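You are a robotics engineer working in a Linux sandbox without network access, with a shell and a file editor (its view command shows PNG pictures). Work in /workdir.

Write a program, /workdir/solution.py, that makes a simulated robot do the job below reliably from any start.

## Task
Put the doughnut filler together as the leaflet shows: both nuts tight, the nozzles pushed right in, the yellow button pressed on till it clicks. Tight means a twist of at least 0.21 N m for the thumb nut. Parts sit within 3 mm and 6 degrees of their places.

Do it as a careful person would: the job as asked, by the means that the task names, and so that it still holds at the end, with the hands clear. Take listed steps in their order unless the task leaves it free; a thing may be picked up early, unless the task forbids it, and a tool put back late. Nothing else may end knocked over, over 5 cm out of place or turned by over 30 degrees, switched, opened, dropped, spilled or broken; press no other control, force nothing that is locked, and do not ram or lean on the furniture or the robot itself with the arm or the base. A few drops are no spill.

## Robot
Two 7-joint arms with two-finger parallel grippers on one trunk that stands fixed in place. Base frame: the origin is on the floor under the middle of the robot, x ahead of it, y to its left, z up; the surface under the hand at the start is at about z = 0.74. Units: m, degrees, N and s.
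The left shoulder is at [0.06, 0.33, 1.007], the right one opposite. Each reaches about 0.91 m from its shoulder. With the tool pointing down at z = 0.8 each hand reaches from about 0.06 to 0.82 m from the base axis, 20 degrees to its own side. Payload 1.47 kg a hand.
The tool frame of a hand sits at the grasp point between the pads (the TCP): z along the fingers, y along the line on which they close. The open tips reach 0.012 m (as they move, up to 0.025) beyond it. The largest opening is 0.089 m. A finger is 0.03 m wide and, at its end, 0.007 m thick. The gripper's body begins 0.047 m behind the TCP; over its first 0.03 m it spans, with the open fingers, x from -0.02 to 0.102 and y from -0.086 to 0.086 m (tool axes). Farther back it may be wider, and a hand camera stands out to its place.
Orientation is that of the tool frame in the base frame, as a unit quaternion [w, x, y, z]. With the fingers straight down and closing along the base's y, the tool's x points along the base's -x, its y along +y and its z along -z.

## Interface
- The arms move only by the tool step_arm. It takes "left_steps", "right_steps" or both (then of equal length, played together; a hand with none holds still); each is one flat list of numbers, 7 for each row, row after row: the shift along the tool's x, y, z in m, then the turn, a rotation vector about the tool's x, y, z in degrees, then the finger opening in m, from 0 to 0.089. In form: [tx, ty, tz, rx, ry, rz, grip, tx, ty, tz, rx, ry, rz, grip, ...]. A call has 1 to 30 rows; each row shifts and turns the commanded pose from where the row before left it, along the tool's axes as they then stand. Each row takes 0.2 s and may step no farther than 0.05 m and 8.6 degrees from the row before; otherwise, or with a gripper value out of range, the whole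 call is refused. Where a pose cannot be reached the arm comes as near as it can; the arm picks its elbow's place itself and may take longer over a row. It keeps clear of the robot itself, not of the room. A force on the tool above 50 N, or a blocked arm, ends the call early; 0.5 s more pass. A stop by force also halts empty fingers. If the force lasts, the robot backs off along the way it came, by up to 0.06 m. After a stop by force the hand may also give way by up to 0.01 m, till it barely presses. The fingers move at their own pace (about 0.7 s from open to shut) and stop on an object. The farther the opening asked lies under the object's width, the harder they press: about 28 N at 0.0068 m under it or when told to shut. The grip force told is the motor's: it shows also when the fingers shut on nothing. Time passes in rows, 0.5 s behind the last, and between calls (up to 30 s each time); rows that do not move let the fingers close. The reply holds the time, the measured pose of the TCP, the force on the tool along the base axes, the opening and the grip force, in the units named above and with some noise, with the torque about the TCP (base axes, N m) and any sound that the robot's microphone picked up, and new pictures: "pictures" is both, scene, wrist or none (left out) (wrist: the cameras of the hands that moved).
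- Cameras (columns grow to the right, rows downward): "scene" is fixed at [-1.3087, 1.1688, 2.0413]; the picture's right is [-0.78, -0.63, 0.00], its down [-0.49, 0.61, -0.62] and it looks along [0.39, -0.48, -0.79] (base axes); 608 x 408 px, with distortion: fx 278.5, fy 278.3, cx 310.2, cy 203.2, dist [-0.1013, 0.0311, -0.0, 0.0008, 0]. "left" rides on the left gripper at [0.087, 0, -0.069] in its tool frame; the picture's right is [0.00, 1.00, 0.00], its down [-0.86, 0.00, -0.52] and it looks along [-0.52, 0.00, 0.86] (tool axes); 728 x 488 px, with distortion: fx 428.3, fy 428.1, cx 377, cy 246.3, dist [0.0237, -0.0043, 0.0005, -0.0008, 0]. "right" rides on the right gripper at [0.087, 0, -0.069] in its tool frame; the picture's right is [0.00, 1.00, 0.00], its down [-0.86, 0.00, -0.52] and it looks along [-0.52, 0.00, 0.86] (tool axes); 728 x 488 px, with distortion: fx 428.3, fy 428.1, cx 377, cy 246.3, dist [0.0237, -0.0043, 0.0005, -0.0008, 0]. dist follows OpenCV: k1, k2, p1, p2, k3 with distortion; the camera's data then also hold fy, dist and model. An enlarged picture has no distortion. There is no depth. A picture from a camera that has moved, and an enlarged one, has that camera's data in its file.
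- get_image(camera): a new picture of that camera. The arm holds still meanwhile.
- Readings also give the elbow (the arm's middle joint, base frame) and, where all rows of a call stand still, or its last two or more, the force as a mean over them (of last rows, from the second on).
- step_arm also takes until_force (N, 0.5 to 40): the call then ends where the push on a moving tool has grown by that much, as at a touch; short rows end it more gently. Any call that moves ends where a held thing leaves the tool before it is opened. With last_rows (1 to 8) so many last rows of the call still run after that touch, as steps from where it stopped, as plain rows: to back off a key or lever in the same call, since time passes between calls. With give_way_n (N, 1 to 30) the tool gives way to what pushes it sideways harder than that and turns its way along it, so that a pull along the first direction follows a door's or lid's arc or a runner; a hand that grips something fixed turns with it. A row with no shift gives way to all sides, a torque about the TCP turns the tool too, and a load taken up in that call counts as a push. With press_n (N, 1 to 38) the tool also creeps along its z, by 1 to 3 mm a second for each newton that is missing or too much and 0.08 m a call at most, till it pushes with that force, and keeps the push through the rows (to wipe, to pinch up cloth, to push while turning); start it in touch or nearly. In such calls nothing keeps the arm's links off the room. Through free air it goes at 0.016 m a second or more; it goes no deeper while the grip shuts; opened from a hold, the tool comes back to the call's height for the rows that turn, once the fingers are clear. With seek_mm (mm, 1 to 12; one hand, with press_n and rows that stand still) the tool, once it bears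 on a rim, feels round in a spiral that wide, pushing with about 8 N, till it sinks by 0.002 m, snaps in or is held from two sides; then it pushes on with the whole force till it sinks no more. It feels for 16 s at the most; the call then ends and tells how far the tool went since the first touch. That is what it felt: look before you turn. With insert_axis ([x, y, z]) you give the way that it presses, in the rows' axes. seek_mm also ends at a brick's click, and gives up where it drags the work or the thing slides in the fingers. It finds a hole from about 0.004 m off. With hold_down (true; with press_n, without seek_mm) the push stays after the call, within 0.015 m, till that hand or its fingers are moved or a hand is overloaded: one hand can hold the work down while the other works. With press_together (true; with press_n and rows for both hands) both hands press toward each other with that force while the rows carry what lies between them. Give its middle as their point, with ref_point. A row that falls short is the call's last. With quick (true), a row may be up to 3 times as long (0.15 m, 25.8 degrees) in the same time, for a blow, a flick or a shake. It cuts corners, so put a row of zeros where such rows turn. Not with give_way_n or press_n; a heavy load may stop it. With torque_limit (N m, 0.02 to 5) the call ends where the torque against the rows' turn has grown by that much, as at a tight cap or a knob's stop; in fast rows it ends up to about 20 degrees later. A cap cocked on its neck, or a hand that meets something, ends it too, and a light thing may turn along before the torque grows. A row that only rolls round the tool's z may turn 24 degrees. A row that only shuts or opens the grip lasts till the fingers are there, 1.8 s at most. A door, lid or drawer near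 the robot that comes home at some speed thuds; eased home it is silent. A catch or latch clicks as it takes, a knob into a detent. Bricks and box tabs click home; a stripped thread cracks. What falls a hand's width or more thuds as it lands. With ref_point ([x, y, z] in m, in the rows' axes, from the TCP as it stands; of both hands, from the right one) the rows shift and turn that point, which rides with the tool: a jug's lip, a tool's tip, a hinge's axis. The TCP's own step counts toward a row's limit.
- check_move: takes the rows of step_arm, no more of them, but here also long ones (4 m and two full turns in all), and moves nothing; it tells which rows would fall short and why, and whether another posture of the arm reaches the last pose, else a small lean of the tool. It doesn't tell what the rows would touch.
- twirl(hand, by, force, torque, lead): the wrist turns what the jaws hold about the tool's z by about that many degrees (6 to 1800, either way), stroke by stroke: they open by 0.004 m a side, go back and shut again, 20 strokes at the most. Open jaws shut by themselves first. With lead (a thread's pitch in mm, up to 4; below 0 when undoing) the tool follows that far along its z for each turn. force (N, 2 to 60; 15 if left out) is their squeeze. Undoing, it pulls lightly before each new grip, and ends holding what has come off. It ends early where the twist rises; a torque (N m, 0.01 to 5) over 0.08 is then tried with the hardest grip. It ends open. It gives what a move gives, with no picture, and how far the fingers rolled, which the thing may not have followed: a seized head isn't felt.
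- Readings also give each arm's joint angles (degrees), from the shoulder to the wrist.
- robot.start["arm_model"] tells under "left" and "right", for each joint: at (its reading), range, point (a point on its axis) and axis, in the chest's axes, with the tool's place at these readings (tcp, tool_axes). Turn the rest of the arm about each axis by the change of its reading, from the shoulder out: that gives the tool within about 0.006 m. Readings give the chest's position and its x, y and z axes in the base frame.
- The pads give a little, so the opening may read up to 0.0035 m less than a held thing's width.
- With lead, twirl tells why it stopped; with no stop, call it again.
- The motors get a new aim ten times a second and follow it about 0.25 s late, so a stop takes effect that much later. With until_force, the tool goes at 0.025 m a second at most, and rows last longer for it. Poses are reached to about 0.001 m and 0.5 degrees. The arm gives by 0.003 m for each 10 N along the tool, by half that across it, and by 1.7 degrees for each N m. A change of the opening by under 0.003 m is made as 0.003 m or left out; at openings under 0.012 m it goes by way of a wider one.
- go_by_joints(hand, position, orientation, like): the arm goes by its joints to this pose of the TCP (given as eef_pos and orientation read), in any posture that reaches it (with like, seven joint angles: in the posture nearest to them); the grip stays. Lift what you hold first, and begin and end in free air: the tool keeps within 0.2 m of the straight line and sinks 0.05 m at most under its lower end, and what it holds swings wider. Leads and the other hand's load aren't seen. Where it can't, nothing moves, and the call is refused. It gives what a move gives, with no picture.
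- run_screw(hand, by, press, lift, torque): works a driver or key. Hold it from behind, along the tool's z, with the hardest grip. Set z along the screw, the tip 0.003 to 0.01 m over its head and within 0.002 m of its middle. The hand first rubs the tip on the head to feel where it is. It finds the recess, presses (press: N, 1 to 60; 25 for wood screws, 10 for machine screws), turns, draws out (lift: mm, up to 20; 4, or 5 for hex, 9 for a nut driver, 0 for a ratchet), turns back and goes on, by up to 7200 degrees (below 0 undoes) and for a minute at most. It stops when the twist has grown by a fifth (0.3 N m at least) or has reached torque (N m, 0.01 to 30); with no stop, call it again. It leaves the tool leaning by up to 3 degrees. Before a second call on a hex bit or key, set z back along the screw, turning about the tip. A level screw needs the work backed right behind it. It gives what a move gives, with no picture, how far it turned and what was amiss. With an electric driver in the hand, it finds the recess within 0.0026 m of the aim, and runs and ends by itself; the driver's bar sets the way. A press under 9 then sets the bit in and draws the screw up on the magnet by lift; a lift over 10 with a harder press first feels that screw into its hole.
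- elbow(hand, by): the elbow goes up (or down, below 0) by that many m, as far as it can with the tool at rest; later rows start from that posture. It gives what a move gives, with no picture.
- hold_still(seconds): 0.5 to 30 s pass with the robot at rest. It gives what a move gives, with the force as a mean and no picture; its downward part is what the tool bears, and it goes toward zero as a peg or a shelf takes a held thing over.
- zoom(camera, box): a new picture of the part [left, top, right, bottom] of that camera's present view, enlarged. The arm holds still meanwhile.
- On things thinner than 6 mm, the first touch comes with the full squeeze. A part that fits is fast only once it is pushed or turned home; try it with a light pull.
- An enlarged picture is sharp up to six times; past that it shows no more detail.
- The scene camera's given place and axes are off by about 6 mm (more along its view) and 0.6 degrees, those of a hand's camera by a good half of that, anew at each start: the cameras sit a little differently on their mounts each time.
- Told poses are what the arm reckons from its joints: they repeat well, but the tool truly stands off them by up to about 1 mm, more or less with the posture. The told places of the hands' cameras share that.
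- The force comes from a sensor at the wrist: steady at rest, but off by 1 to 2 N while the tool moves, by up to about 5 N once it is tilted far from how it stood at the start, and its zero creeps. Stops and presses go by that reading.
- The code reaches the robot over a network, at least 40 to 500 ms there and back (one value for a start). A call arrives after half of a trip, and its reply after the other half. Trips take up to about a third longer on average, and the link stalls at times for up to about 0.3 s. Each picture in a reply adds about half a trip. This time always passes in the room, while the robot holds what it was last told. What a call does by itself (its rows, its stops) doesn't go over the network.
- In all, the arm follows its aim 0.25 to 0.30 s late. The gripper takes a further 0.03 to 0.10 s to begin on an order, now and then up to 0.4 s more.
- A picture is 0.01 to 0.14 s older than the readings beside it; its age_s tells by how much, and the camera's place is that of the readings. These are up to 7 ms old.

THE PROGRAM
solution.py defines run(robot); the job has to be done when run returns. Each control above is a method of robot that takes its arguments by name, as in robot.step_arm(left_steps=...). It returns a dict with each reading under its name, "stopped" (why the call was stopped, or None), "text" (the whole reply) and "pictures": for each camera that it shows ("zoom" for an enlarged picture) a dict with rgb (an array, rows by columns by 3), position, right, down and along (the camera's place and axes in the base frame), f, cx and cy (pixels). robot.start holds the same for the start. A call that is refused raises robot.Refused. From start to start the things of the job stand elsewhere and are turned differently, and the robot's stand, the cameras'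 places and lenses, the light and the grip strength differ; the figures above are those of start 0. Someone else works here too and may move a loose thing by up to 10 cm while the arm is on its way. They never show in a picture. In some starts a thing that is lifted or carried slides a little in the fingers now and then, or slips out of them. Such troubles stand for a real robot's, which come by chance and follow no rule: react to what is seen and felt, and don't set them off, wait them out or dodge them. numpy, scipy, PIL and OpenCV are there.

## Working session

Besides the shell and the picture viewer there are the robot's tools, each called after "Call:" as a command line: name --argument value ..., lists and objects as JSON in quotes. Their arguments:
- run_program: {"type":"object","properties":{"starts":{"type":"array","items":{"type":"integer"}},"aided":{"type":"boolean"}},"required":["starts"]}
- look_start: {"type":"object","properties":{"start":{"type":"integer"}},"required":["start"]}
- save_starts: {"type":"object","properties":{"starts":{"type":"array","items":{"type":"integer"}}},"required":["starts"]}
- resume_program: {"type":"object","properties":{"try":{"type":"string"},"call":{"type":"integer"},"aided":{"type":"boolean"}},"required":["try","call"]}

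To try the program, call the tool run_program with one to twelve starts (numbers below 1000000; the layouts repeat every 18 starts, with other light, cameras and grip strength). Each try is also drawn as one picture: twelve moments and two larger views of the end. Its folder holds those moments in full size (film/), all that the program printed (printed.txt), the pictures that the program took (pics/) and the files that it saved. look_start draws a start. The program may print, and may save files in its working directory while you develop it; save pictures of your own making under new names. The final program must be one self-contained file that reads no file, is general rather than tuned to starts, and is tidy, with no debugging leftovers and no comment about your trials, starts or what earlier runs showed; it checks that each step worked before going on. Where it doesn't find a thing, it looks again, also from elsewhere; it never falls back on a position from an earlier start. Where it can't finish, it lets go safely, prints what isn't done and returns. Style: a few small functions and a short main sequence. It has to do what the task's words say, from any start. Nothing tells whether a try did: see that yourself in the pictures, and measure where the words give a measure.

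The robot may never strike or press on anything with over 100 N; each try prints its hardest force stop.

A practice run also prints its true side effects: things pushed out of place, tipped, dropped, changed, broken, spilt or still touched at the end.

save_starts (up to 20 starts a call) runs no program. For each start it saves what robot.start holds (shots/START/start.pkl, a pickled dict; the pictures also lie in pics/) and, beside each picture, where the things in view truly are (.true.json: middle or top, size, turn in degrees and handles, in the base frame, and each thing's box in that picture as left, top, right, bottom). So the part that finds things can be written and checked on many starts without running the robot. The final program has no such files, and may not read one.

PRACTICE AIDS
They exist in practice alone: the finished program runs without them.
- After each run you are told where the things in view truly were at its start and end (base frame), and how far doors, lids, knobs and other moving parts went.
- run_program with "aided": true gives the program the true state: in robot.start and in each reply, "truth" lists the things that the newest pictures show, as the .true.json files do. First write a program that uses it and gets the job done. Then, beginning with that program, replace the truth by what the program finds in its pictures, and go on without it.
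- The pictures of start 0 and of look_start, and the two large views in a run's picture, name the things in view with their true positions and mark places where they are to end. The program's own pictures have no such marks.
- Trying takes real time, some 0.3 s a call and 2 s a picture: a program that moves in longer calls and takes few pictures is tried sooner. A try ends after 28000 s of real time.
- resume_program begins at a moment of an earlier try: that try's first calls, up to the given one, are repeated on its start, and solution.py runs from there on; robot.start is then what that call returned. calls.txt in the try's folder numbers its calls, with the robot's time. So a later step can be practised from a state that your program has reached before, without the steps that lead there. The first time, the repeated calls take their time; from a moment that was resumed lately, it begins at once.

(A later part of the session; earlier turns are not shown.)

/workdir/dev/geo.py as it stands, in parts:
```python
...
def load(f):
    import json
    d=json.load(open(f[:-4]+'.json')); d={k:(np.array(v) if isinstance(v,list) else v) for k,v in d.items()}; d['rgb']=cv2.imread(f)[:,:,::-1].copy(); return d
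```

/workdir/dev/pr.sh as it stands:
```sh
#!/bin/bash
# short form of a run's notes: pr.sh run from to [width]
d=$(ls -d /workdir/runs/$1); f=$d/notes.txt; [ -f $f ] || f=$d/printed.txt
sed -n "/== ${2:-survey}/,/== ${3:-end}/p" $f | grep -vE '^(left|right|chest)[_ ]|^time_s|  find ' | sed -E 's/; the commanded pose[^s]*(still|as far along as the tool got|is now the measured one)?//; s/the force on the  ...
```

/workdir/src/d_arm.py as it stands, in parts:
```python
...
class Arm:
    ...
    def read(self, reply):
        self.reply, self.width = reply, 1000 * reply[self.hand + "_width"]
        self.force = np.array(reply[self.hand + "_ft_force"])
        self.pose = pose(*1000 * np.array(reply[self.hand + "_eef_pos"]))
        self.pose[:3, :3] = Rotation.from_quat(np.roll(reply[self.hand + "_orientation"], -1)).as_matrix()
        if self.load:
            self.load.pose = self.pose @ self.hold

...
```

```bash
cd /workdir && for s in 36 37 39 40 41 43 44 46 47 50 51; do echo "--- $s"; dev/pr.sh 021_start$s hopper lid 150 | grep -vE "peck [-0-9]" | cut -c1-150 | grep -E "pick|held view|hold view|lowered|pecked|sought|SETB|placed view|by joints|host"; done
```

```text
--- 36
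[300 1019s] pick hopper right lean 0 view 74 q 0.60 moved [-0.34 0.02 0. -0. 0. 0. ]
[304 1025s] held view 75 q 0.54 side [-0. 0.56 0. 0.82 -0. -0. ] seen [ 0.25 0.1 -0.46 0. -0.31 0.07]
[308 1035s] host q 0.71 moved [ 0.45 0.05 0. -0.2 ]
[308 1035s] hold view 76 q 0.40 0.69 slid 1.1 [-0.08 0.11 0.45 0. -0.2 -0.2 ]
[310 1039s] host q 0.75 moved [ 0.05 0.03 0. -0.08]
[310 1039s] hold view 77 q 0.34 0.70 slid 1.1 [ 0.25 0.04 0.12 0. -0.28 -0.33]
[312 1043s] lowered True short 16.0 off [-0.2 0.44 0. -0.03 -0.28 0.22] [ 0.2 0.4 -2.2] [-0.07, 0.06, 0.02] 
[340 1090s] pecked True short 20.7 off [-5.77 -2.54 -0. 0.22 -0.26 -0.03] [-0.1 0.3 -1.6] [-0.03, 0.01, 0.02] 
[341 1092s] lowered True short 20.8 off [-6.04 -2.66 -0. 0.22 -0.26 -0.03] [-0.2 -0.1 -1.7] [-0.02, 0.05, 0.01] 
[363 1134s] pecked False short 12.7 off [-0.2 -0.54 -0. 0.22 -0.26 -0.03] [ 0.1 0.1 -2.1] [-0.04, 0.11, 0.01] 
[364 1136s] lowered True short 2.9 off [-0.3 -0.81 -0. 0.22 -0.26 -0.03] [-0.1 -0.3 -2.1] [0.02, 0.03, 0.0] 
[367 1140s] placed view [78] q 0.82 misfit [0.99 1.24 0.11]
--- 37
[315 1020s] pick hopper right lean 0 view 80 q 0.79 moved [ 0.1 0.42 0. -0. -0. -0. ]
[319 1024s] held view 81 q 0.69 side [ 0. 0.7 0. 0.24 -0. 0. ] seen [ 0.1 0.11 -0.05 0. -0.19 0.2 ]
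[323 1034s] host q 0.78 moved [ 0.39 -0.27 0. -0.12]
[323 1034s] hold view 82 q 0.23 0.70 slid 1.5 [ 0.24 0.16 0.38 0.01 0.09 -0.41]
[325 1036s] host q 0.81 moved [ 0.03 -0.09 0. -0.03]
[325 1036s] hold view 83 q 0.44 0.70 slid 0.5 [-0.2 0.08 -0.33 -0.03 -0.02 -0.04]
[327 1041s] lowered False short -0.2 off [ 0.09 0.48 -0. -0.08 0.16 0.02] [-1.3 -0.1 -1.1] [-0.04, -0.06, 0.01] 
[330 1044s] placed view [84] q 0.85 misfit [0.53 0.06 0.22]
--- 39
[305 912s] pick hopper right lean 0 view 71 q 0.80 moved [-0.29 0.08 0. -0. 0. 0. ]
[309 917s] held view 72 q 0.61 side [-0. 0.35 -0. -0.97 0. 0. ] seen [ 0.1 0.08 -0.21 -0. 0.02 0.08]
[313 924s] host q 0.62 moved [ 0.11 -0.29 0. 0.1 ]
[313 924s] hold view 73 q 0.50 0.71 slid 1.1 [-0.05 0.01 -0.21 0. 0.34 -0.27]
[315 927s] host q 0.60 moved [-0.09 -0.14 0. 0.04]
[315 927s] hold view 74 q 0.34 0.68 slid 1.1 [-0.19 0.22 -0.11 -0.02 0.32 -0.28]
[317 930s] lowered True short 15.6 off [-0.14 -0.05 0. 0.33 -0.16 0.14] [ 0.3 -0.2 -1.9] [-0.08, 0.05, 0.02] 
[345 967s] pecked True short 18.3 off [-6.1 -2.35 0.01 0.21 -0.16 0.14] [ 0.5 -0.3 -1.5] [-0.02, 0.05, 0.01] 
[346 968s] lowered True short 18.4 off [-5.9 -2.54 0.01 0.21 -0.27 0.03] [ 0.2 -0.4 -1.8] [-0.04, 0.04, 0.02] 
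[374 1011s] pecked True short 18.2 off [-11.96 -5.14 0.02 0.44 -0.39 0.14] [ 0.2 -0.4 -1.8] [-0.01, 0.03, 0.02] 
[378 1015s] host q 0.63 moved [0.22 0.01 0. 0.04]
[378 1015s] hold view 75 q 0.57 0.73 slid 0.6 [-0.16 -0.01 -0.29 -0.03 -0.02 -0.2 ]
[380 1017s] host q 0.59 moved [-0.09 -0.02 0. 0.02]
[380 1017s] hold view 76 q 0.58 0.69 slid 0.8 [ 0.01 0.1 -0.25 -0.01 -0.06 -0.26]
[382 1021s] lowered True short 15.6 off [-0.24 0.01 0. -0.05 0.3 -0.32] [ 0.2 -0.5 -2.1] [-0.01, 0.02, 0.01] 
[410 1058s] pecked True short 18.3 off [-5.8 -2.19 0.01 -0.05 0.41 -0.21] [ 0.4 -0.3 -1.7] [0.02, 0.02, 0.01] 
[411 1059s] lowered True short 18.4 off [-5.7 -2.29 0.01 -0.05 0.41 -0.32] [ 0.3 -0.4 -2.1] [-0.03, 0.05, 0.02] 
[439 1101s] pecked True short 18.4 off [-11.26 -4.88 0.02 -0.05 0.3 -0.32] [ 0.3 -0.3 -1.6] [-0.01, 0.01, 0.02] 
[443 1105s] host q 0.64 moved [ 0.06 -0. -0. 0.04]
[443 1105s] hold view 77 q 0.32 0.70 slid 1.2 [ 0.33 0.36 -0.39 0. -0.45 -0.19]
[445 1107s] host q 0.61 moved [ 0.07 0.05 -0. 0.08]
[445 1107s] hold view 78 q 0.39 0.69 slid 1.3 [ 0.33 0.25 -0.65 0.01 -0.45 -0.24]
[447 1112s] lowered False short -0.0 off [-0.21 -0.26 0. 0.07 0.19 0.14] [-0.2 -0.9 1. ] [0.06, 0.08, 0.04] 
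[450 1115s] placed view [79] q 0.83 misfit [0.31 0.49 0.1 ]
--- 40
[379 1195s] pick hopper left lean 0 view 103 q 0.74 moved [ 0.26 -0.69 0. 0. 0. -0. ]
[383 1200s] held view 104 q 0.63 side [-0. 0.86 -0. 0.1 0. 0. ] seen [ 0.12 0.05 -0.28 0. -0.04 0.01]
[388 1212s] host q 0.82 moved [ 0.24 -0.19 0. 0.17]
[388 1212s] hold view 105 q 0.47 0.64 slid 0.5 [-0.01 -0.39 -0.09 -0. -0.1 -0.23]
[390 1214s] host q 0.80 moved [-0. -0.12 0. 0.05]
[390 1214s] hold view 106 q 0.31 0.66 slid 0.7 [-0.2 -0.53 -0.31 -0.01 -0.11 -0.22]
[392 1219s] lowered True short 14.5 off [-0.36 0.67 0. 0.38 -0. 0. ] [ 0.1 0.3 -2.9] [0.01, -0.06, -0.01] 
[420 1258s] pecked True short 17.2 off [-6.86 -1.64 -0. 0.23 0.06 0.15] [ 0. 0.1 -2.8] [0.0, -0.07, -0.02] 
[421 1260s] lowered True short 17.0 off [-6.42 -1.22 -0. 0.23 0.1 0.05] [ 0.2 0.5 -2.9] [-0.02, -0.04, -0.02] 
[449 1304s] pecked True short 17.2 off [-13.07 -3.8 -0. 0.13 0.27 0.24] [ 0.1 0.3 -2.9] [0.0, -0.06, -0.01] 
[453 1308s] host q 0.80 moved [-0.04 -0.07 0. 0.06]
[453 1308s] hold view 107 q 0.40 0.63 slid 1.0 [ 0.34 -0.2 -0.35 0.01 0.24 -0.13]
[455 1311s] host q 0.80 moved [ 0.02 -0.06 0. 0.02]
[455 1311s] hold view 108 q 0.30 0.66 slid 0.9 [ 0.2 -0.46 -0.52 0. 0.24 -0.2 ]
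[457 1315s] lowered True short 14.6 off [ 0.69 0.06 0. 0.26 -0.38 -0.29] [ 0.1 0.2 -2.8] [0.01, -0.07, -0.01] 
[485 1354s] pecked True short 17.1 off [-5.32 -2.33 -0. 0.26 -0.36 -0.03] [-0.1 0.4 -2.7] [-0.01, -0.06, -0.02] 
[486 1355s] lowered True short 17.0 off [-5.09 -1.98 -0. 0.26 -0.51 0.03] [ 0.1 0.4 -2.8] [-0.02, -0.05, -0.02] 
[514 1400s] pecked True short 17.0 off [-11.31 -4.43 -0. 0.15 -0.47 -0.08] [ 0. 0.2 -2.5] [-0.01, -0.05, 0.0] 
[518 1404s] host q 0.80 moved [ 0.09 -0.02 0. 0.04]
[518 1404s] hold view 109 q 0.29 0.67 slid 2.0 [ 0.07 -0.25 -0.51 0. 0.73 -0.06]
[520 1407s] host q 0.82 moved [-0.01 -0.05 0. 0.03]
[520 1407s] hold view 110 q 0.55 0.66 slid 0.3 [-0.2 -0.12 -0.02 -0.03 0.03 0.04]
[522 1411s] lowered True short 14.5 off [ 0.17 0.23 -0. 0.07 0.06 0.03] [ 0.2 0.3 -2.7] [-0.02, -0.08, 0.0] 
[550 1450s] pecked True short 17.3 off [-5.91 -2.37 0.08 -0.08 0.17 0.07] [ 0. 0.3 -2.5] [0.0, -0.04, -0.02] 
[551 1452s] lowered True short 17.4 off [-6.14 -2.86 0.08 -0.08 0.21 -0.03] [ 0.1 0.2 -2.6] [0.03, -0.04, 0.0] 
[579 1496s] pecked True short 17.0 off [-12.91 -5.02 0.17 0.02 -0.1 -0.17] [ 0. 0.1 -2.4] [0.04, -0.04, -0.01] 
[580 1497s] SETBACK [566.41 452.36 883.96 148.47 0.24 -0.26]
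[599 1553s] pick hopper left lean 0 view 114 q 0.76 moved [-0.19 0.37 0. -0. 0. -0. ]
[603 1559s] held view 115 q 0.64 side [-0. 0.79 -0. 0.23 -0. 0. ] seen [ 0. 0.05 0.17 0. -0.11 0.18]
[608 1572s] host q 0.71 moved [-0.14 0.03 0. 0.06]
[608 1572s] hold view 116 q 0.33 0.67 slid 1.1 [ 0.21 -0.43 0.24 0.01 -0.11 -0.46]
[610 1574s] host q 0.74 moved [-0.04 -0.01 0. 0.01]
[610 1574s] hold view 117 q 0.33 0.69 slid 1.1 [ 0.21 -0.31 0.07 0.01 -0.07 -0.49]
[612 1579s] lowered False short 0.8 off [-0.1 0.9 0. 0.01 0.08 0.23] [0.8 1.1 2.3] [-0.12, 0.06, -0.01] 
[615 1583s] placed view [118] q 0.80 misfit [0.29 0.3 0.14]
--- 41
[338 1120s] pick hopper right lean 30 view 82 q 0.69 moved [-0.11 0.03 0. 0. 0. -0. ]
[342 1126s] held view 83 q 0.41 side [-0. -0.46 -0. -2.08 -0. 0. ] seen [-1.97 0.2 0.1 -0.08 0.97 -0.14]
[346 1136s] host q nan moved [0. 0. 0. 0.]
[346 1136s] hold view 84 q 0.21 0.53 slid 2.9 [-0.09 0.48 -1.87 0.03 1.16 0.01]
[348 1139s] host q nan moved [0. 0. 0. 0.]
[348 1139s] hold view 85 q 0.40 0.55 slid 1.6 [ 0.82 0.79 0.66 0.27 -0.87 0.36]
[350 1144s] lowered True short 18.1 off [-0.52 0.97 -0.3 -0.08 0.16 0.27] [ 0.8 0.3 -1.7] [-0.07, 0.01, -0.01] 
[356 1155s] pecked False short 9.6 off [-0.62 2.62 -0.38 -0.13 0.11 0.05] [ 0.5 0.3 -2.5] [-0.12, 0.0, -0.02] 
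[357 1157s] lowered False short 1.1 off [-0.7 2.57 -0.42 -0.01 0.25 0.1 ] [ 0.6 -0.1 1.6] [-0.1, 0.08, -0.01] 
[360 1162s] placed view [86] q 0.86 misfit [0.38 0.75 0.18]
--- 43
[366 1140s] pick hopper right lean 15 view 84 q 0.80 moved [-0.07 0.14 0. 0. 0. -0. ]
[370 1145s] held view 85 q 0.26 side [-0. 1.04 0. -0.21 0. -0. ] seen [-3.12 0.02 -2.45 -0.06 -2.05 -0.1 ]
[371 1147s] carry by joints
[374 1153s] host q 0.75 moved [-0.4 -0.19 0. -0.07]
[374 1153s] hold view 86 q 0.27 0.40 slid 5.1 [-3.56 0.03 -0.28 -0.06 3.44 -0.14]
[376 1157s] host q 0.72 moved [ 0.13 -0. 0. 0.06]
[376 1157s] hold view 87 q 0.21 0.38 slid 5.5 [-4.16 0.03 -0.16 -0.03 3.62 -0.01]
[378 1161s] lowered True short 16.5 off [0.38 0.7 0.08 0.04 0.14 0.41] [-0.2 -0.6 0.3] [0.13, -0.05, 0.03] 
[398 1196s] pecked False short 8.4 off [-5.4 1.04 -1.1 0.05 -0.09 0.52] [ 0.4 -0.6 -1.4] [-0.01, 0.09, 0.02] 
[399 1197s] lowered False short 0.6 off [-5.21 1.14 -1.06 0.04 -0.08 0.41] [-0.1 -2.5 1.4] [0.03, 0.04, 0.05] 
[402 1200s] placed view [88] q 0.88 misfit [0.63 0.36 0.23]
--- 44
[367 1043s] pick hopper right lean 15 view 88 q 0.06 moved [ 4.65 2.59 0. -0. -0. -0. ]
[367 1043s] SETBACK [ 796.54 -281.52 744. -89.94 -0. -0. ]
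[389 1110s] pick hopper right lean 31 view 96 q 0.43 moved [ 3.74 -1.06 2.26 -1.2 -2.57 0.03]
[393 1115s] held view 97 q 0.48 side [ 0. 1.8 -0. -3.23 -0. 0. ] seen [-2.35 -0.02 1.29 0.01 -0.51 0.02]
[398 1127s] host q 0.50 moved [0.15 1.06 0. 0.29]
[398 1127s] hold view 98 q 0.37 0.65 slid 1.4 [-0.34 -0.16 -0.14 0.13 -0.33 0.16]
[400 1129s] host q 0.50 moved [0.04 0.04 0. 0.02]
[400 1129s] hold view 99 q 0.36 0.65 slid 1.9 [-0.63 -0.13 0.01 0.15 -0.49 0.17]
[402 1132s] lowered True short 20.2 off [-0.42 -0.37 -0.41 -0.15 0.2 0.18] [ 1.2 1.5 -1.1] [-0.09, -0.01, -0.06] 
[430 1174s] pecked True short 21.0 off [-4.88 -3.08 -4.82 -0.16 0.3 0.15] [ 1.5 0.9 -0.9] [-0.04, -0.03, -0.04] 
[431 1176s] lowered True short 20.9 off [-4.8 -2.73 -4.76 -0.15 0.2 0.18] [ 1.2 1.2 -0.5] [-0.04, 0.0, -0.04] 
[459 1219s] pecked True short 20.9 off [-9.1 -5.23 -9.02 -0.16 -0.16 0.32] [ 1.2 0.7 -1.6] [0.0, -0.01, 0.02] 
[463 1224s] host q 0.52 moved [-0.02 0.22 0. 0.01]
[463 1224s] hold view 100 q 0.53 0.63 slid 0.5 [ 0.21 0.26 -0.08 -0.03 -0.09 -0.07]
[465 1226s] host q 0.51 moved [ 0.1 -0.21 -0. 0.01]
[465 1226s] hold view 101 q 0.60 0.63 slid 0.3 [ 0.07 0.18 -0.11 0. 0.08 -0.02]
[467 1230s] lowered True short 21.0 off [ 0.06 0.26 0.05 0.16 0.07 -0.02] [ 1.1 1. -2.7] [-0.03, -0.05, 0.0] 
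[495 1272s] pecked True short 21.0 off [-4.41 -1.95 -4.4 0.62 0.24 -0.13] [ 0.9 0.7 -1. ] [-0.05, -0.01, -0.02] 
[496 1274s] lowered True short 21.0 off [-4.7 -1.78 -4.7 0.7 0.35 -0.21] [ 1.3 1. -0.7] [0.06, -0.09, -0.05] 
[524 1316s] pecked True short 21.2 off [-8.96 -4.5 -8.91 0.65 0.2 -0.15] [ 1.1 1. -0.8] [-0.08, 0.04, -0.03] 
[528 1321s] host q nan moved [-0. 0. 0. 0.]
[528 1321s] hold view 102 q 0.50 0.63 slid 0.5 [ 0.37 0.2 -0. 0.03 -0.03 -0.02]
[530 1323s] host q 0.48 moved [-0.06 -0.12 -0. 0.03]
[530 1323s] hold view 103 q 0.53 0.64 slid 0.6 [ 0.29 0.14 -0.34 0.01 0.13 -0.01]
[532 1327s] lowered True short 20.8 off [-0.05 0.62 -0.08 0.13 0.51 -0.22] [ 1.4 1. -1. ] [-0.07, 0.06, 0.01] 
[560 1369s] pecked True short 21.4 off [-4.26 -2.18 -4.24 0.03 0.5 -0.18] [ 1.7 0.9 -0.6] [-0.07, 0.09, 0.01] 
[561 1370s] lowered True short 21.3 off [-4.49 -1.95 -4.49 0.05 0.75 -0.27] [1.7 0.7 0. ] [-0.02, 0.09, 0.0] 
[589 1414s] pecked True short 21.7 off [-8.43 -5.06 -8.35 -0.1 0.34 -0.2 ] [ 1. 1. -0.5] [-0.08, 0.03, -0.03] 
[590 1415s] SETBACK [606.61 139.22 883.04 103.7 0.13 -0.41]
[613 1479s] pick hopper right lean 37 view 107 q 0.44 moved [-7.54 -1.43 3.06 1.4 3.01 0.04]
[617 1484s] held view 108 q 0.41 side [-0. 1.94 -0. 0.06 -0. 0. ] seen [ 0.29 0.03 -0.47 0.03 -1.39 0.04]
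[622 1496s] host q 0.68 moved [ 0.31 -0.35 -0. -0.18]
[622 1496s] hold view 109 q 0.13 0.72 slid 7.8 [-3.24 -0.52 4.79 0.51 2.1 0.99]
[624 1498s] host q 0.61 moved [-0.08 -0.34 -0. -0.19]
[624 1498s] hold view 110 q 0.59 0.74 slid 0.8 [-0.43 0.18 0.4 0.13 0.25 0.23]
[626 1502s] lowered True short 16.2 off [ 0.24 0.69 0.14 -0.37 -0.05 0.26] [ 0.8 1.1 -2.1] [-0.15, 0.08, -0.01] 
[654 1541s] pecked True short 20.9 off [-5.54 -1.42 -2.95 -0.59 -0.31 0.29] [ 1.8 0.8 -0.4] [-0.06, 0.04, -0.03] 
[655 1543s] lowered True short 21.0 off [-5.61 -1.91 -2.99 -0.7 -0.57 0.3 ] [ 1.6 0.6 -1.8] [-0.1, 0.07, 0.0] 
[677 1578s] pecked False short 12.8 off [-0.19 0.91 -0.08 -0.55 -0.69 0.3 ] [ 1. 0.6 -2.7] [-0.13, 0.07, -0.01] 
[678 1580s] lowered False short 3.1 off [-0.44 1.34 -0.2 -0.52 -0.65 0.41] [0.7 0.1 1.3] [-0.09, 0.16, 0.0] 
[681 1583s] placed view [111] q 0.85 misfit [0.47 0.18 0.23]
--- 46
[319 964s] pick hopper right lean 15 view 78 q 0.03 moved [ 2.66 -3.27 0. -0. 0. 0. ]
[319 964s] SETBACK [ 806.69 -360.6 744. -77.46 -0. 0. ]
[339 1027s] pick hopper right lean 15 view 86 q 0.75 moved [-0.28 0.36 0. -0. 0. 0. ]
[343 1032s] held view 87 q 0.57 side [-0. 1.87 -0. 0.01 -0. 0. ] seen [ 0.22 0.54 -0.39 0.17 -0.12 0.48]
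[347 1042s] host q 0.62 moved [ 0. -0.28 0. -0.09]
[347 1042s] hold view 88 q 0.40 0.79 slid 1.0 [-0.54 0.63 0.57 0.17 0.1 0.53]
[349 1045s] host q 0.63 moved [-0.01 0.14 -0. -0.03]
[349 1045s] hold view 89 q 0.45 0.75 slid 1.0 [-0.2 0.74 0.18 0.18 0.08 0.51]
[351 1050s] lowered False short 0.1 off [-0.52 0.31 -0.14 -0.31 -0.1 0.02] [ 0.5 -0.1 0.1] [-0.15, 0.11, -0.03] 
[354 1053s] placed view [90] q 0.88 misfit [1.55 0.43 0.07]
--- 47
[317 983s] pick hopper right lean 0 view 80 q 0.76 moved [-0.39 -0.11 0. -0. -0. -0. ]
[321 989s] held view 81 q 0.74 side [-0. 0.5 -0. -0.79 -0. 0. ] seen [ 0.2 0.13 -0.48 0. -0.1 -0.06]
[325 999s] host q 0.72 moved [ 0.03 -0.05 0. -0.01]
[325 999s] hold view 82 q 0.52 0.70 slid 0.9 [-0.24 -0.1 0.16 -0.01 -0.02 -0.33]
[327 1002s] host q 0.72 moved [ 0.01 -0.02 0. -0.01]
[327 1002s] hold view 83 q 0.51 0.70 slid 0.9 [-0.17 -0.26 0.26 0. -0.03 -0.36]
[329 1006s] lowered True short 14.7 off [ 0. 1.29 0. 0.13 0.01 -0.1 ] [-0.3 0.9 -2.1] [-0.07, -0.12, 0.03] 
[337 1020s] pecked False short 6.6 off [-0.19 -1.42 -0. 0.13 -0.04 -0.26] [-0.3 1.2 -1.7] [-0.12, -0.13, 0.02] 
[338 1021s] lowered False short -0.0 off [-0.07 -1.23 -0. 0.13 0.01 -0.1 ] [0. 1.2 1.7] [-0.16, -0.02, 0.03] 
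[341 1025s] placed view [84] q 0.81 misfit [0.94 0.06 0.24]
--- 50
[291 867s] pick hopper right lean 0 view 72 q 0.05 moved [ 3.76 -0.21 0. -0. 0. 0. ]
[291 867s] SETBACK [ 645.07 -328.31 744. -88.64 0. -0. ]
[311 929s] pick hopper right lean 37 view 80 q 0.45 moved [-6.08 -0.84 1.79 1.23 2.64 0.03]
[315 935s] held view 81 q 0.37 side [-0. 2.5 -0. -1.64 -0. -0. ] seen [ 1. 0.04 -1.79 0.03 -1.83 0.05]
[320 946s] host q 0.54 moved [ 0.74 0.19 0. -0.03]
[320 946s] hold view 82 q 0.10 0.57 slid 8.5 [-2.59 -0.21 3.82 -0.11 2.87 -0.14]
[322 949s] host q 0.50 moved [0.14 0.01 0. 0.03]
[322 949s] hold view 83 q 0.36 0.75 slid 4.8 [-1.07 -0.63 2.36 0.61 0.51 1.23]
[324 952s] lowered True short 15.8 off [-0.18 -0.35 -0.09 -0.17 0.07 0.01] [-0.3 -0.5 -2. ] [0.02, -0.1, 0.03] 
[334 968s] pecked False short 7.9 off [2.22 2.34 1.11 0.01 0.1 0.34] [-0.4 -0.6 -2.5] [0.06, -0.13, 0.03] 
[335 970s] lowered False short -1.9 off [ 2.47 2.34 1.24 -0.08 -0.01 0.41] [-0.8 -0.7 -1.9] [0.06, -0.14, 0.03] 
[338 973s] placed view [84] q 0.83 misfit [ 0.65 -0.19 0.34]
--- 51
[302 957s] pick hopper right lean 0 view 73 q 0.75 moved [-0.34 0.23 0. -0. 0. 0. ]
[306 962s] held view 74 q 0.59 side [-0. 0.59 -0. -0.9 0. 0. ] seen [ 0.13 0.15 -0.27 -0. 0.01 0.09]
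[310 970s] host q 0.79 moved [ 0.06 0.02 -0. -0.02]
[310 970s] hold view 75 q 0.38 0.69 slid 1.2 [ 0.16 -0.19 0.2 0.02 0.1 -0.42]
[312 973s] host q 0.78 moved [-0.08 0.01 0. -0.04]
[312 973s] hold view 76 q 0.47 0.67 slid 1.1 [-0.15 -0.19 -0.01 -0. 0.08 -0.46]
[314 977s] lowered True short 15.4 off [-0.31 0.72 0. 0.2 0.12 0.23] [ 0.6 1.2 -1.7] [-0.22, 0.1, -0.01] 
[342 1018s] pecked True short 18.1 off [-6.99 -2.32 0.01 0.2 0.25 0.05] [ 0.4 1.2 -1.3] [-0.21, 0.15, 0.01] 
[343 1019s] lowered True short 18.1 off [-6.99 -2.32 0.01 0.29 0.25 0.05] [ 0.5 1.3 -1.2] [-0.24, 0.13, 0.0] 
[361 1049s] pecked False short 10.0 off [-0.38 -2.16 -0. 0.2 -0.03 -0.15] [ 0.6 1.1 -1.6] [-0.21, 0.17, 0.01] 
[362 1050s] lowered False short -0.0 off [-0.25 -1.91 -0. 0.19 -0.07 0.1 ] [-0.4 0.9 2.1] [-0.19, 0.1, 0.0] 
[365 1054s] placed view [77] q 0.86 misfit [0.86 0.41 0.15]
```

```bash
cd /workdir && for s in 36 39 40 41 43 47 50 51 44; do echo "--- $s"; dev/pr.sh 021_start$s hopper lid 150 | grep -E "peck |lowered" | sed -E 's/^\[[0-9]+ [0-9]+s\] //; s/ off.*//; s/peck (-?[0-9.]+) (-?[0-9.]+) (.*)/(\1,\2)\3/' | tr '\n' ' ' | sed 's/lowered/\nL/g'; echo; done
```

```text
--- 36

L True short 16.0 (3,0)-2.3 (-3,0)-2.5 (0,2.5)-4.9 (0,-2.5)-2.3 (3,2.5)-1.9 (3,-2.5)-2.3 (-3,2.5)-1.8 (-3,-2.5)-5.0 (6,0)-1.9 (-6,0)-2.1 (6,2.5)-1.6 (6,-2.5)-5.1 (-6,2.5)-4.4 (-6,-2.5)-4.7 
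L True short 20.8 (3,0)0.2 (-3,0)-0.0 (0,2.5)-0.0 (0,-2.5)-0.1 (3,2.5)0.1 (3,-2.5)-0.1 (-3,2.5)-0.1 (-3,-2.5)0.1 (6,0)3.1 (-6,0)-0.0 (6,2.5)8.1 
L True short 2.9 
--- 39

L True short 15.6 (3,0)-2.7 (-3,0)0.1 (0,2.5)-2.7 (0,-2.5)-0.1 (3,2.5)-3.0 (3,-2.5)-2.4 (-3,2.5)-2.8 (-3,-2.5)-2.7 (6,0)-2.5 (-6,0)-2.5 (6,2.5)-2.7 (6,-2.5)-2.5 (-6,2.5)-2.6 (-6,-2.5)-2.7 
L True short 18.4 (3,0)0.1 (-3,0)0.2 (0,2.5)0.3 (0,-2.5)-0.0 (3,2.5)0.1 (3,-2.5)-0.1 (-3,2.5)-0.2 (-3,-2.5)0.1 (6,0)3.3 (-6,0)-0.2 (6,2.5)3.1 (6,-2.5)0.2 (-6,2.5)0.1 (-6,-2.5)0.2 
L True short 15.6 (3,0)-2.9 (-3,0)-2.9 (0,2.5)-2.9 (0,-2.5)0.2 (3,2.5)-2.9 (3,-2.5)-3.1 (-3,2.5)-2.8 (-3,-2.5)-0.1 (6,0)-2.9 (-6,0)-2.8 (6,2.5)-2.6 (6,-2.5)-2.9 (-6,2.5)-2.9 (-6,-2.5)-2.7 
L True short 18.4 (3,0)0.1 (-3,0)0.1 (0,2.5)0.1 (0,-2.5)0.2 (3,2.5)0.0 (3,-2.5)0.2 (-3,2.5)0.0 (-3,-2.5)-0.1 (6,0)3.1 (-6,0)-0.1 (6,2.5)3.2 (6,-2.5)0.5 (-6,2.5)0.2 (-6,-2.5)-0.0 
L False short -0.0 
--- 40

L True short 14.5 (3,0)-3.0 (-3,0)0.1 (0,2.5)-2.8 (0,-2.5)0.2 (3,2.5)-2.9 (3,-2.5)-2.6 (-3,2.5)-3.1 (-3,-2.5)0.3 (6,0)-2.8 (-6,0)-2.7 (6,2.5)-2.7 (6,-2.5)-3.1 (-6,2.5)-2.8 (-6,-2.5)-2.7 
L True short 17.0 (3,0)-0.2 (-3,0)-0.1 (0,2.5)-0.2 (0,-2.5)-0.0 (3,2.5)3.0 (3,-2.5)-0.2 (-3,2.5)-0.3 (-3,-2.5)-0.2 (6,0)2.5 (-6,0)-0.1 (6,2.5)2.9 (6,-2.5)-0.4 (-6,2.5)-0.0 (-6,-2.5)-0.2 
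L True short 14.6 (3,0)-2.9 (-3,0)0.1 (0,2.5)-2.9 (0,-2.5)-3.0 (3,2.5)-2.9 (3,-2.5)-2.8 (-3,2.5)-2.7 (-3,-2.5)-0.1 (6,0)-2.7 (-6,0)-3.1 (6,2.5)-2.7 (6,-2.5)-2.8 (-6,2.5)-2.9 (-6,-2.5)-2.5 
L True short 17.0 (3,0)-0.1 (-3,0)-0.0 (0,2.5)-0.1 (0,-2.5)-0.0 (3,2.5)3.3 (3,-2.5)0.3 (-3,2.5)-0.3 (-3,-2.5)0.3 (6,0)0.1 (-6,0)0.3 (6,2.5)3.2 (6,-2.5)0.2 (-6,2.5)0.2 (-6,-2.5)-0.0 
L True short 14.5 (3,0)-3.1 (-3,0)0.2 (0,2.5)-2.8 (0,-2.5)-0.1 (3,2.5)-2.8 (3,-2.5)-2.7 (-3,2.5)-2.7 (-3,-2.5)-2.9 (6,0)-2.7 (-6,0)-3.1 (6,2.5)-2.6 (6,-2.5)-2.6 (-6,2.5)-2.7 (-6,-2.5)-2.8 
L True short 17.4 (3,0)0.1 (-3,0)0.4 (0,2.5)0.1 (0,-2.5)-0.0 (3,2.5)0.5 (3,-2.5)0.6 (-3,2.5)0.2 (-3,-2.5)0.1 (6,0)0.3 (-6,0)0.3 (6,2.5)2.8 (6,-2.5)0.2 (-6,2.5)-0.0 (-6,-2.5)0.4 
L False short 0.8 
--- 41

L True short 18.1 (3,0)-0.2 (-3,0)-0.5 (0,2.5)8.5 
L False short 1.1 
--- 43

L True short 16.5 (3,0)2.7 (-3,0)-0.2 (0,2.5)0.1 (0,-2.5)0.2 (3,2.5)2.9 (3,-2.5)0.4 (-3,2.5)0.1 (-3,-2.5)0.2 (6,0)2.9 (-6,0)8.1 
L False short 0.6 
--- 47

L True short 14.7 (3,0)0.0 (-3,0)-0.0 (0,2.5)-2.9 (0,-2.5)8.1 
L False short -0.0 
--- 50

L True short 15.8 (3,0)2.7 (-3,0)-0.2 (0,2.5)-0.1 (0,-2.5)-0.2 (3,2.5)7.9 
L False short -1.9 
--- 51

L True short 15.4 (3,0)0.0 (-3,0)0.1 (0,2.5)-2.6 (0,-2.5)-0.1 (3,2.5)-2.7 (3,-2.5)-2.6 (-3,2.5)-3.0 (-3,-2.5)0.3 (6,0)-2.7 (-6,0)-2.8 (6,2.5)-2.8 (6,-2.5)-2.9 (-6,2.5)-2.6 (-6,-2.5)-2.7 
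L True short 18.1 (3,0)2.9 (-3,0)0.1 (0,2.5)0.1 (0,-2.5)-0.0 (3,2.5)-0.1 (3,-2.5)-0.1 (-3,2.5)-0.0 (-3,-2.5)-0.2 (6,0)8.1 
L False short -0.0 
--- 44

L True short 20.2 (3,0)-0.4 (-3,0)-0.4 (0,2.5)-0.0 (0,-2.5)-0.1 (3,2.5)-0.6 (3,-2.5)-0.6 (-3,2.5)0.1 (-3,-2.5)-0.6 (6,0)-0.6 (-6,0)-0.6 (6,2.5)-0.6 (6,-2.5)-0.7 (-6,2.5)-0.6 (-6,-2.5)-0.8 
L True short 20.9 (3,0)0.4 (-3,0)-0.3 (0,2.5)0.1 (0,-2.5)-0.1 (3,2.5)0.5 (3,-2.5)0.1 (-3,2.5)-0.1 (-3,-2.5)0.0 (6,0)0.3 (-6,0)-0.2 (6,2.5)0.8 (6,-2.5)0.4 (-6,2.5)-0.3 (-6,-2.5)0.0 
L True short 21.0 (3,0)-0.3 (-3,0)0.1 (0,2.5)-0.0 (0,-2.5)-0.1 (3,2.5)-0.3 (3,-2.5)-0.3 (-3,2.5)0.4 (-3,-2.5)-0.1 (6,0)-0.5 (-6,0)-0.3 (6,2.5)-0.5 (6,-2.5)-0.4 (-6,2.5)-0.3 (-6,-2.5)0.0 
L True short 21.0 (3,0)0.2 (-3,0)-0.5 (0,2.5)-0.0 (0,-2.5)-0.2 (3,2.5)0.3 (3,-2.5)-0.0 (-3,2.5)-0.3 (-3,-2.5)-0.4 (6,0)0.3 (-6,0)-0.4 (6,2.5)0.3 (6,-2.5)0.2 (-6,2.5)-0.5 (-6,-2.5)-0.2 
L True short 20.8 (3,0)-0.4 (-3,0)0.2 (0,2.5)-0.1 (0,-2.5)-0.1 (3,2.5)-0.7 (3,-2.5)-0.5 (-3,2.5)0.7 (-3,-2.5)0.1 (6,0)-0.9 (-6,0)-0.3 (6,2.5)-0.6 (6,-2.5)-0.8 (-6,2.5)0.1 (-6,-2.5)-0.6 
L True short 21.3 (3,0)0.3 (-3,0)-0.1 (0,2.5)0.4 (0,-2.5)0.1 (3,2.5)0.6 (3,-2.5)-0.0 (-3,2.5)-0.1 (-3,-2.5)-0.1 (6,0)0.4 (-6,0)-0.4 (6,2.5)0.2 (6,-2.5)0.4 (-6,2.5)-0.2 (-6,-2.5)-0.4 
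L True short 16.2 (3,0)-0.3 (-3,0)-3.0 (0,2.5)-3.1 (0,-2.5)-4.6 (3,2.5)-1.8 (3,-2.5)-2.5 (-3,2.5)-2.0 (-3,-2.5)-4.4 (6,0)-2.2 (-6,0)-1.8 (6,2.5)-4.1 (6,-2.5)-4.4 (-6,2.5)-1.5 (-6,-2.5)-4.7 
L True short 21.0 (3,0)0.3 (-3,0)0.0 (0,2.5)0.2 (0,-2.5)0.1 (3,2.5)0.3 (3,-2.5)0.2 (-3,2.5)-0.2 (-3,-2.5)0.4 (6,0)3.1 (-6,0)0.0 (6,2.5)8.2 
L False short 3.1 
```

```bash
cd /workdir && ls runs/021_start36 runs/021_start36/film; tail -5 runs/021_start36/calls.txt; head -c 1500 runs/021_start36/calls.txt; dev/pr.sh 021_start36 hopper end 200 | grep -v "peck "
```

```text
runs/021_start36:
calls.txt
ckpt.pkl
film
film.png
finds.pkl
log.pkl
pics
printed.txt
solution.py

runs/021_start36/film:
00_0s.png
01_27s.png
02_70s.png
03_114s.png
04_166s.png
05_214s.png
06_306s.png
07_380s.png
08_695s.png
09_874s.png
10_1136s.png
11_1197s.png
388 1184.5 s go_by_joints
389 1185.7 s step_arm
390 1192.2 s go_by_joints
391 1193.5 s step_arm
392 1197.1 s step_arm
1 6.5 s go_by_joints
2 12.8 s go_by_joints
3 14.0 s step_arm
4 16.6 s go_by_joints
5 17.9 s step_arm
6 19.9 s go_by_joints
7 21.1 s step_arm
8 27.4 s go_by_joints
9 33.3 s go_by_joints
10 34.5 s step_arm
11 37.0 s go_by_joints
12 38.3 s step_arm
13 40.4 s go_by_joints
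14 41.7 s step_arm
15 44.8 s go_by_joints
16 46.0 s step_arm
17 49.2 s go_by_joints
18 50.5 s step_arm
19 57.1 s go_by_joints
20 58.3 s step_arm
21 61.5 s go_by_joints
22 62.7 s step_arm
23 65.7 s go_by_joints
24 70.2 s go_by_joints
25 71.5 s step_arm
26 74.6 s go_by_joints
27 75.8 s step_arm
28 82.4 s go_by_joints
29 83.6 s step_arm
30 86.7 s go_by_joints
31 87.9 s step_arm
32 114.1 s go_by_joints
33 115.9 s step_arm
34 117.1 s step_arm
35 118.7 s step_arm
36 121.1 s step_arm
37 123.1 s step_arm
38 124.3 s step_arm
39 126.5 s step_arm
40 127.8 s step_arm
41 132.2 s step_arm
42 133.5 s step_arm
43 135.9 s step_arm
44 137.1 s step_arm
45 139.0 s step_arm
46 140.9 s step_arm
47 146.8 s step_arm
48 148.3 s step_arm
49 149.9 s step_arm
50 151.2 s step_arm
51 153.6 s step_arm
52 156.3 s go_by_joints
53 159.0 s step_arm
54 160.2 s step_arm
55 161.8 s step_arm
56 164.0 s step_arm
57 166.4 s step_arm
58 167.7 s step_arm
59 169.9 s step_arm
60 171.1 s step_arm
61 176.1 s step_arm
62 177.4 s step_arm
63 179.2 s step_arm
64 180.9 s step_arm
65 186.8 s step_arm
66 191.0 s step_arm
67 192.5 s step_arm
68 201.6 s step_arm
69 203.1 s step_arm
70 205.5 s step_arm
71 206.8 s step_arm
72 214.3 s step_arm
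73 217.6 s go_by_joints
7[297 1009s] == hopper 01:14:03 cpu 56
[300 1019s] pick hopper right lean 0 view 74 q 0.60 moved [-0.34 0.02 0. -0. 0. 0. ]
[303 1024s] gripped 5.8999999999999995 28.0 force [0.2 0.2 0.6] off [-0.11 0.07 -0.05 -0.1 0. -0. ]
[304 1025s] held view 75 q 0.54 side [-0. 0.56 0. 0.82 -0. -0. ] seen [ 0.25 0.1 -0.46 0. -0.31 0.07]
[305 1028s] lifted 5.8999999999999995 force [-0.2 0. -2.1]
[307 1034s] carried [183. 192. 220. 220. 250. 325. 325.] off 0.7 None [ 16.5 -10.6 20.1 111.7 3.9 78.2 101.7]
[308 1035s] machine view [76] q 0.54 moved [-0.05 -0.38 -2.3 0.18]
[308 1035s] host q 0.71 moved [ 0.45 0.05 0. -0.2 ]
[308 1035s] hold view 76 q 0.40 0.69 slid 1.1 [-0.08 0.11 0.45 0. -0.2 -0.2 ]
[310 1039s] machine view [76, 77] q 0.54 moved [-0.05 0.16 0.37 0.09]
[310 1039s] host q 0.75 moved [ 0.05 0.03 0. -0.08]
[310 1039s] hold view 77 q 0.34 0.70 slid 1.1 [ 0.25 0.04 0.12 0. -0.28 -0.33]
[312 1043s] lowered True short 16.0 off [-0.2 0.44 0. -0.03 -0.28 0.22] [ 0.2 0.4 -2.2] [-0.07, 0.06, 0.02] 
[340 1090s] pecked True short 20.7 off [-5.77 -2.54 -0. 0.22 -0.26 -0.03] [-0.1 0.3 -1.6] [-0.03, 0.01, 0.02] 
[341 1092s] lowered True short 20.8 off [-6.04 -2.66 -0. 0.22 -0.26 -0.03] [-0.2 -0.1 -1.7] [-0.02, 0.05, 0.01] 
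[363 1134s] pecked False short 12.7 off [-0.2 -0.54 -0. 0.22 -0.26 -0.03] [ 0.1 0.1 -2.1] [-0.04, 0.11, 0.01] 
[364 1136s] lowered True short 2.9 off [-0.3 -0.81 -0. 0.22 -0.26 -0.03] [-0.1 -0.3 -2.1] [0.02, 0.03, 0.0] 
[367 1140s] machine view [78] q 0.49 moved [-0.1 0.45 -0.22 -0.03]
[367 1140s] placed view [78] q 0.82 misfit [0.99 1.24 0.11]
[367 1140s] == lid 01:18:25 cpu 58
[371 1150s] pick lid right lean 0 view 79 q 0.37 moved [-0.13 -0.74 0. 0. 0. -0. ]
[374 1156s] gripped 27.5 21.6 force [ 0.1 0.2 -0.1] off [ 0.06 0.38 -0.83 0.22 0.14 0.22]
[375 1157s] held view 80 q 0.40 side [-0. -0.03 -0. -0.06 0. 0. ] seen [ 0.72 0.19 -2.36 0. -0.1 -0.14]
[376 1159s] lifted 27.5 force [ 0. 0.1 -0.9]
[378 1165s] carried [ 94. 162. 237. 312. 312. 312. 312.] off 0.7 None [ 21.1 -1.1 16.2 103.1 0.3 78.2 -0.4]
[379 1166s] machine view [81] q 0.50 moved [-0.1 -0.28 0.37 -0.61]
[379 1166s] host q 0.74 moved [ 0.01 -0.17 -0. -0. ]
[379 1166s] hold view 81 q 0.25 0.40 slid 0.4 [ 0.24 0.1 -0. 0. 0.18 0.01]
[381 1171s] lowered False short -0.5 off [-0.05 -0.41 0. -0.3 -0.21 -0.07] [-0.3 0.1 0.4] [0.03, -0.06, 0.0] 
[384 1175s] machine view [82] q 0.45 moved [-0.13 -0.17 -0.64 0.13]
[384 1175s] placed view [82] q 0.65 misfit [0.7 1.99 0.67]
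[391 1194s] machine view [82, 83, 84, 85] q 0.46 moved [0.28 0.54 0.45 0.37]
[391 1194s] placed view [82, 83, 84, 85] q 0.58 misfit [0.67 1.53 0.41]
[392 1197s] == end 01:19:20 cpu 62
```

```bash
cd /workdir && cat > /tmp/q.py <<'EOF'
import re,glob,pickle,numpy as np
rows=[]
for d in sorted(glob.glob('/workdir/runs/021_*')):
    try: L=pickle.load(open(d+'/log.pkl','rb'))
    except: continue
    txt=open(d+'/printed.txt').read().splitlines(); part=None; last=None; sh=None
    for l in txt:
        m=re.search(r'== (\w+)',l)
        if m: part=m[1]
        m=re.search(r'hold view (\d+)',l)
        if m: last=int(m[1])
        m=re.search(r'(lowered|sought|waggled) (\w+) short (-?[\d.]+)',l)
        if m: sh=(m[2],float(m[3]))
        m=re.search(r'placed view \[(\d+)\] ',l)
        if m and sh and part in('block','valve','sleeve','plate','plunger','hopper','lid','pan'):
            i=int(m[1]); z=L[i]['poses']['base'][2,3]-740
            rows.append((part,d[-2:],z,sh)); sh=None
for p in ('pan','block','valve','sleeve','plate','plunger','hopper','lid'):
    print(p,' '.join(f"{r[1]}:{r[2]:.1f}/{r[3][1]:.1f}{'T' if r[3][0]=='True' else ''}" for r in rows if r[0]==p))
EOF
python3 /tmp/q.py
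```

```text
pan 36:-0.0/0.3T 37:-0.6/0.9T 39:0.1/1.5 40:0.7/-0.7 41:-0.1/-0.1 43:-0.1/0.1 44:0.0/-0.1 46:0.4/-0.6T 47:0.9/-1.0 50:0.1/-0.3 51:0.2/-0.7
block 36:-0.1/1.5T 37:0.0/0.4T 39:-0.1/-0.1T 40:0.3/-0.1T 41:0.2/-0.4 43:-0.1/-0.1 44:-0.4/0.4T 46:-0.1/-0.1 47:-0.0/0.0T 50:0.0/-0.0 51:-0.3/0.2T
valve 36:0.1/-0.0 37:0.1/0.1T 39:0.1/-0.0 40:0.1/-0.5 41:0.5/-0.5 43:0.0/-0.1 44:0.2/-0.4 46:0.8/-0.7 47:0.1/-0.0 50:0.4/-0.4 51:-0.6/0.5
sleeve 36:0.1/0.6T 37:-0.1/-0.1 39:0.2/0.1 40:-0.2/-0.0 41:0.0/-0.2 43:-0.4/3.8 44:0.3/-0.6 46:-0.1/0.1 47:-1.0/1.1 50:0.6/-0.5 51:-1.0/0.8
plate 36:-0.6/0.3T 37:-0.4/-0.1 39:-1.0/-0.5 40:-0.1/0.0 41:0.2/-0.4T 43:-0.1/0.0 44:0.1/0.9 46:-0.4/0.3 47:-0.7/0.2 50:-0.7/0.5T 51:-0.2/-0.5T
plunger 36:-0.2/0.3T 37:0.0/-0.0 39:0.2/0.7T 40:1.1/-1.0 41:0.0/-0.2 43:-0.6/0.7 44:0.6/-0.8 46:-0.5/0.4 47:0.1/0.0 50:0.6/-0.4 51:-0.5/0.5
hopper 36:-1.0/2.9T 37:0.0/-0.2 39:-0.6/-0.0 40:-0.1/0.8 41:-0.3/1.1 43:0.1/0.6 44:-0.7/3.1 46:-0.2/0.1 47:0.4/-0.0 50:0.8/-1.9 51:-0.2/-0.0
lid 36:-0.8/-0.5 37:0.5/-1.3 39:0.5/-0.6 41:0.0/-0.6 43:0.0/-1.1 46:0.2/-1.5 47:-0.4/-0.6 50:0.8/-1.7 51:0.2/-1.2
```

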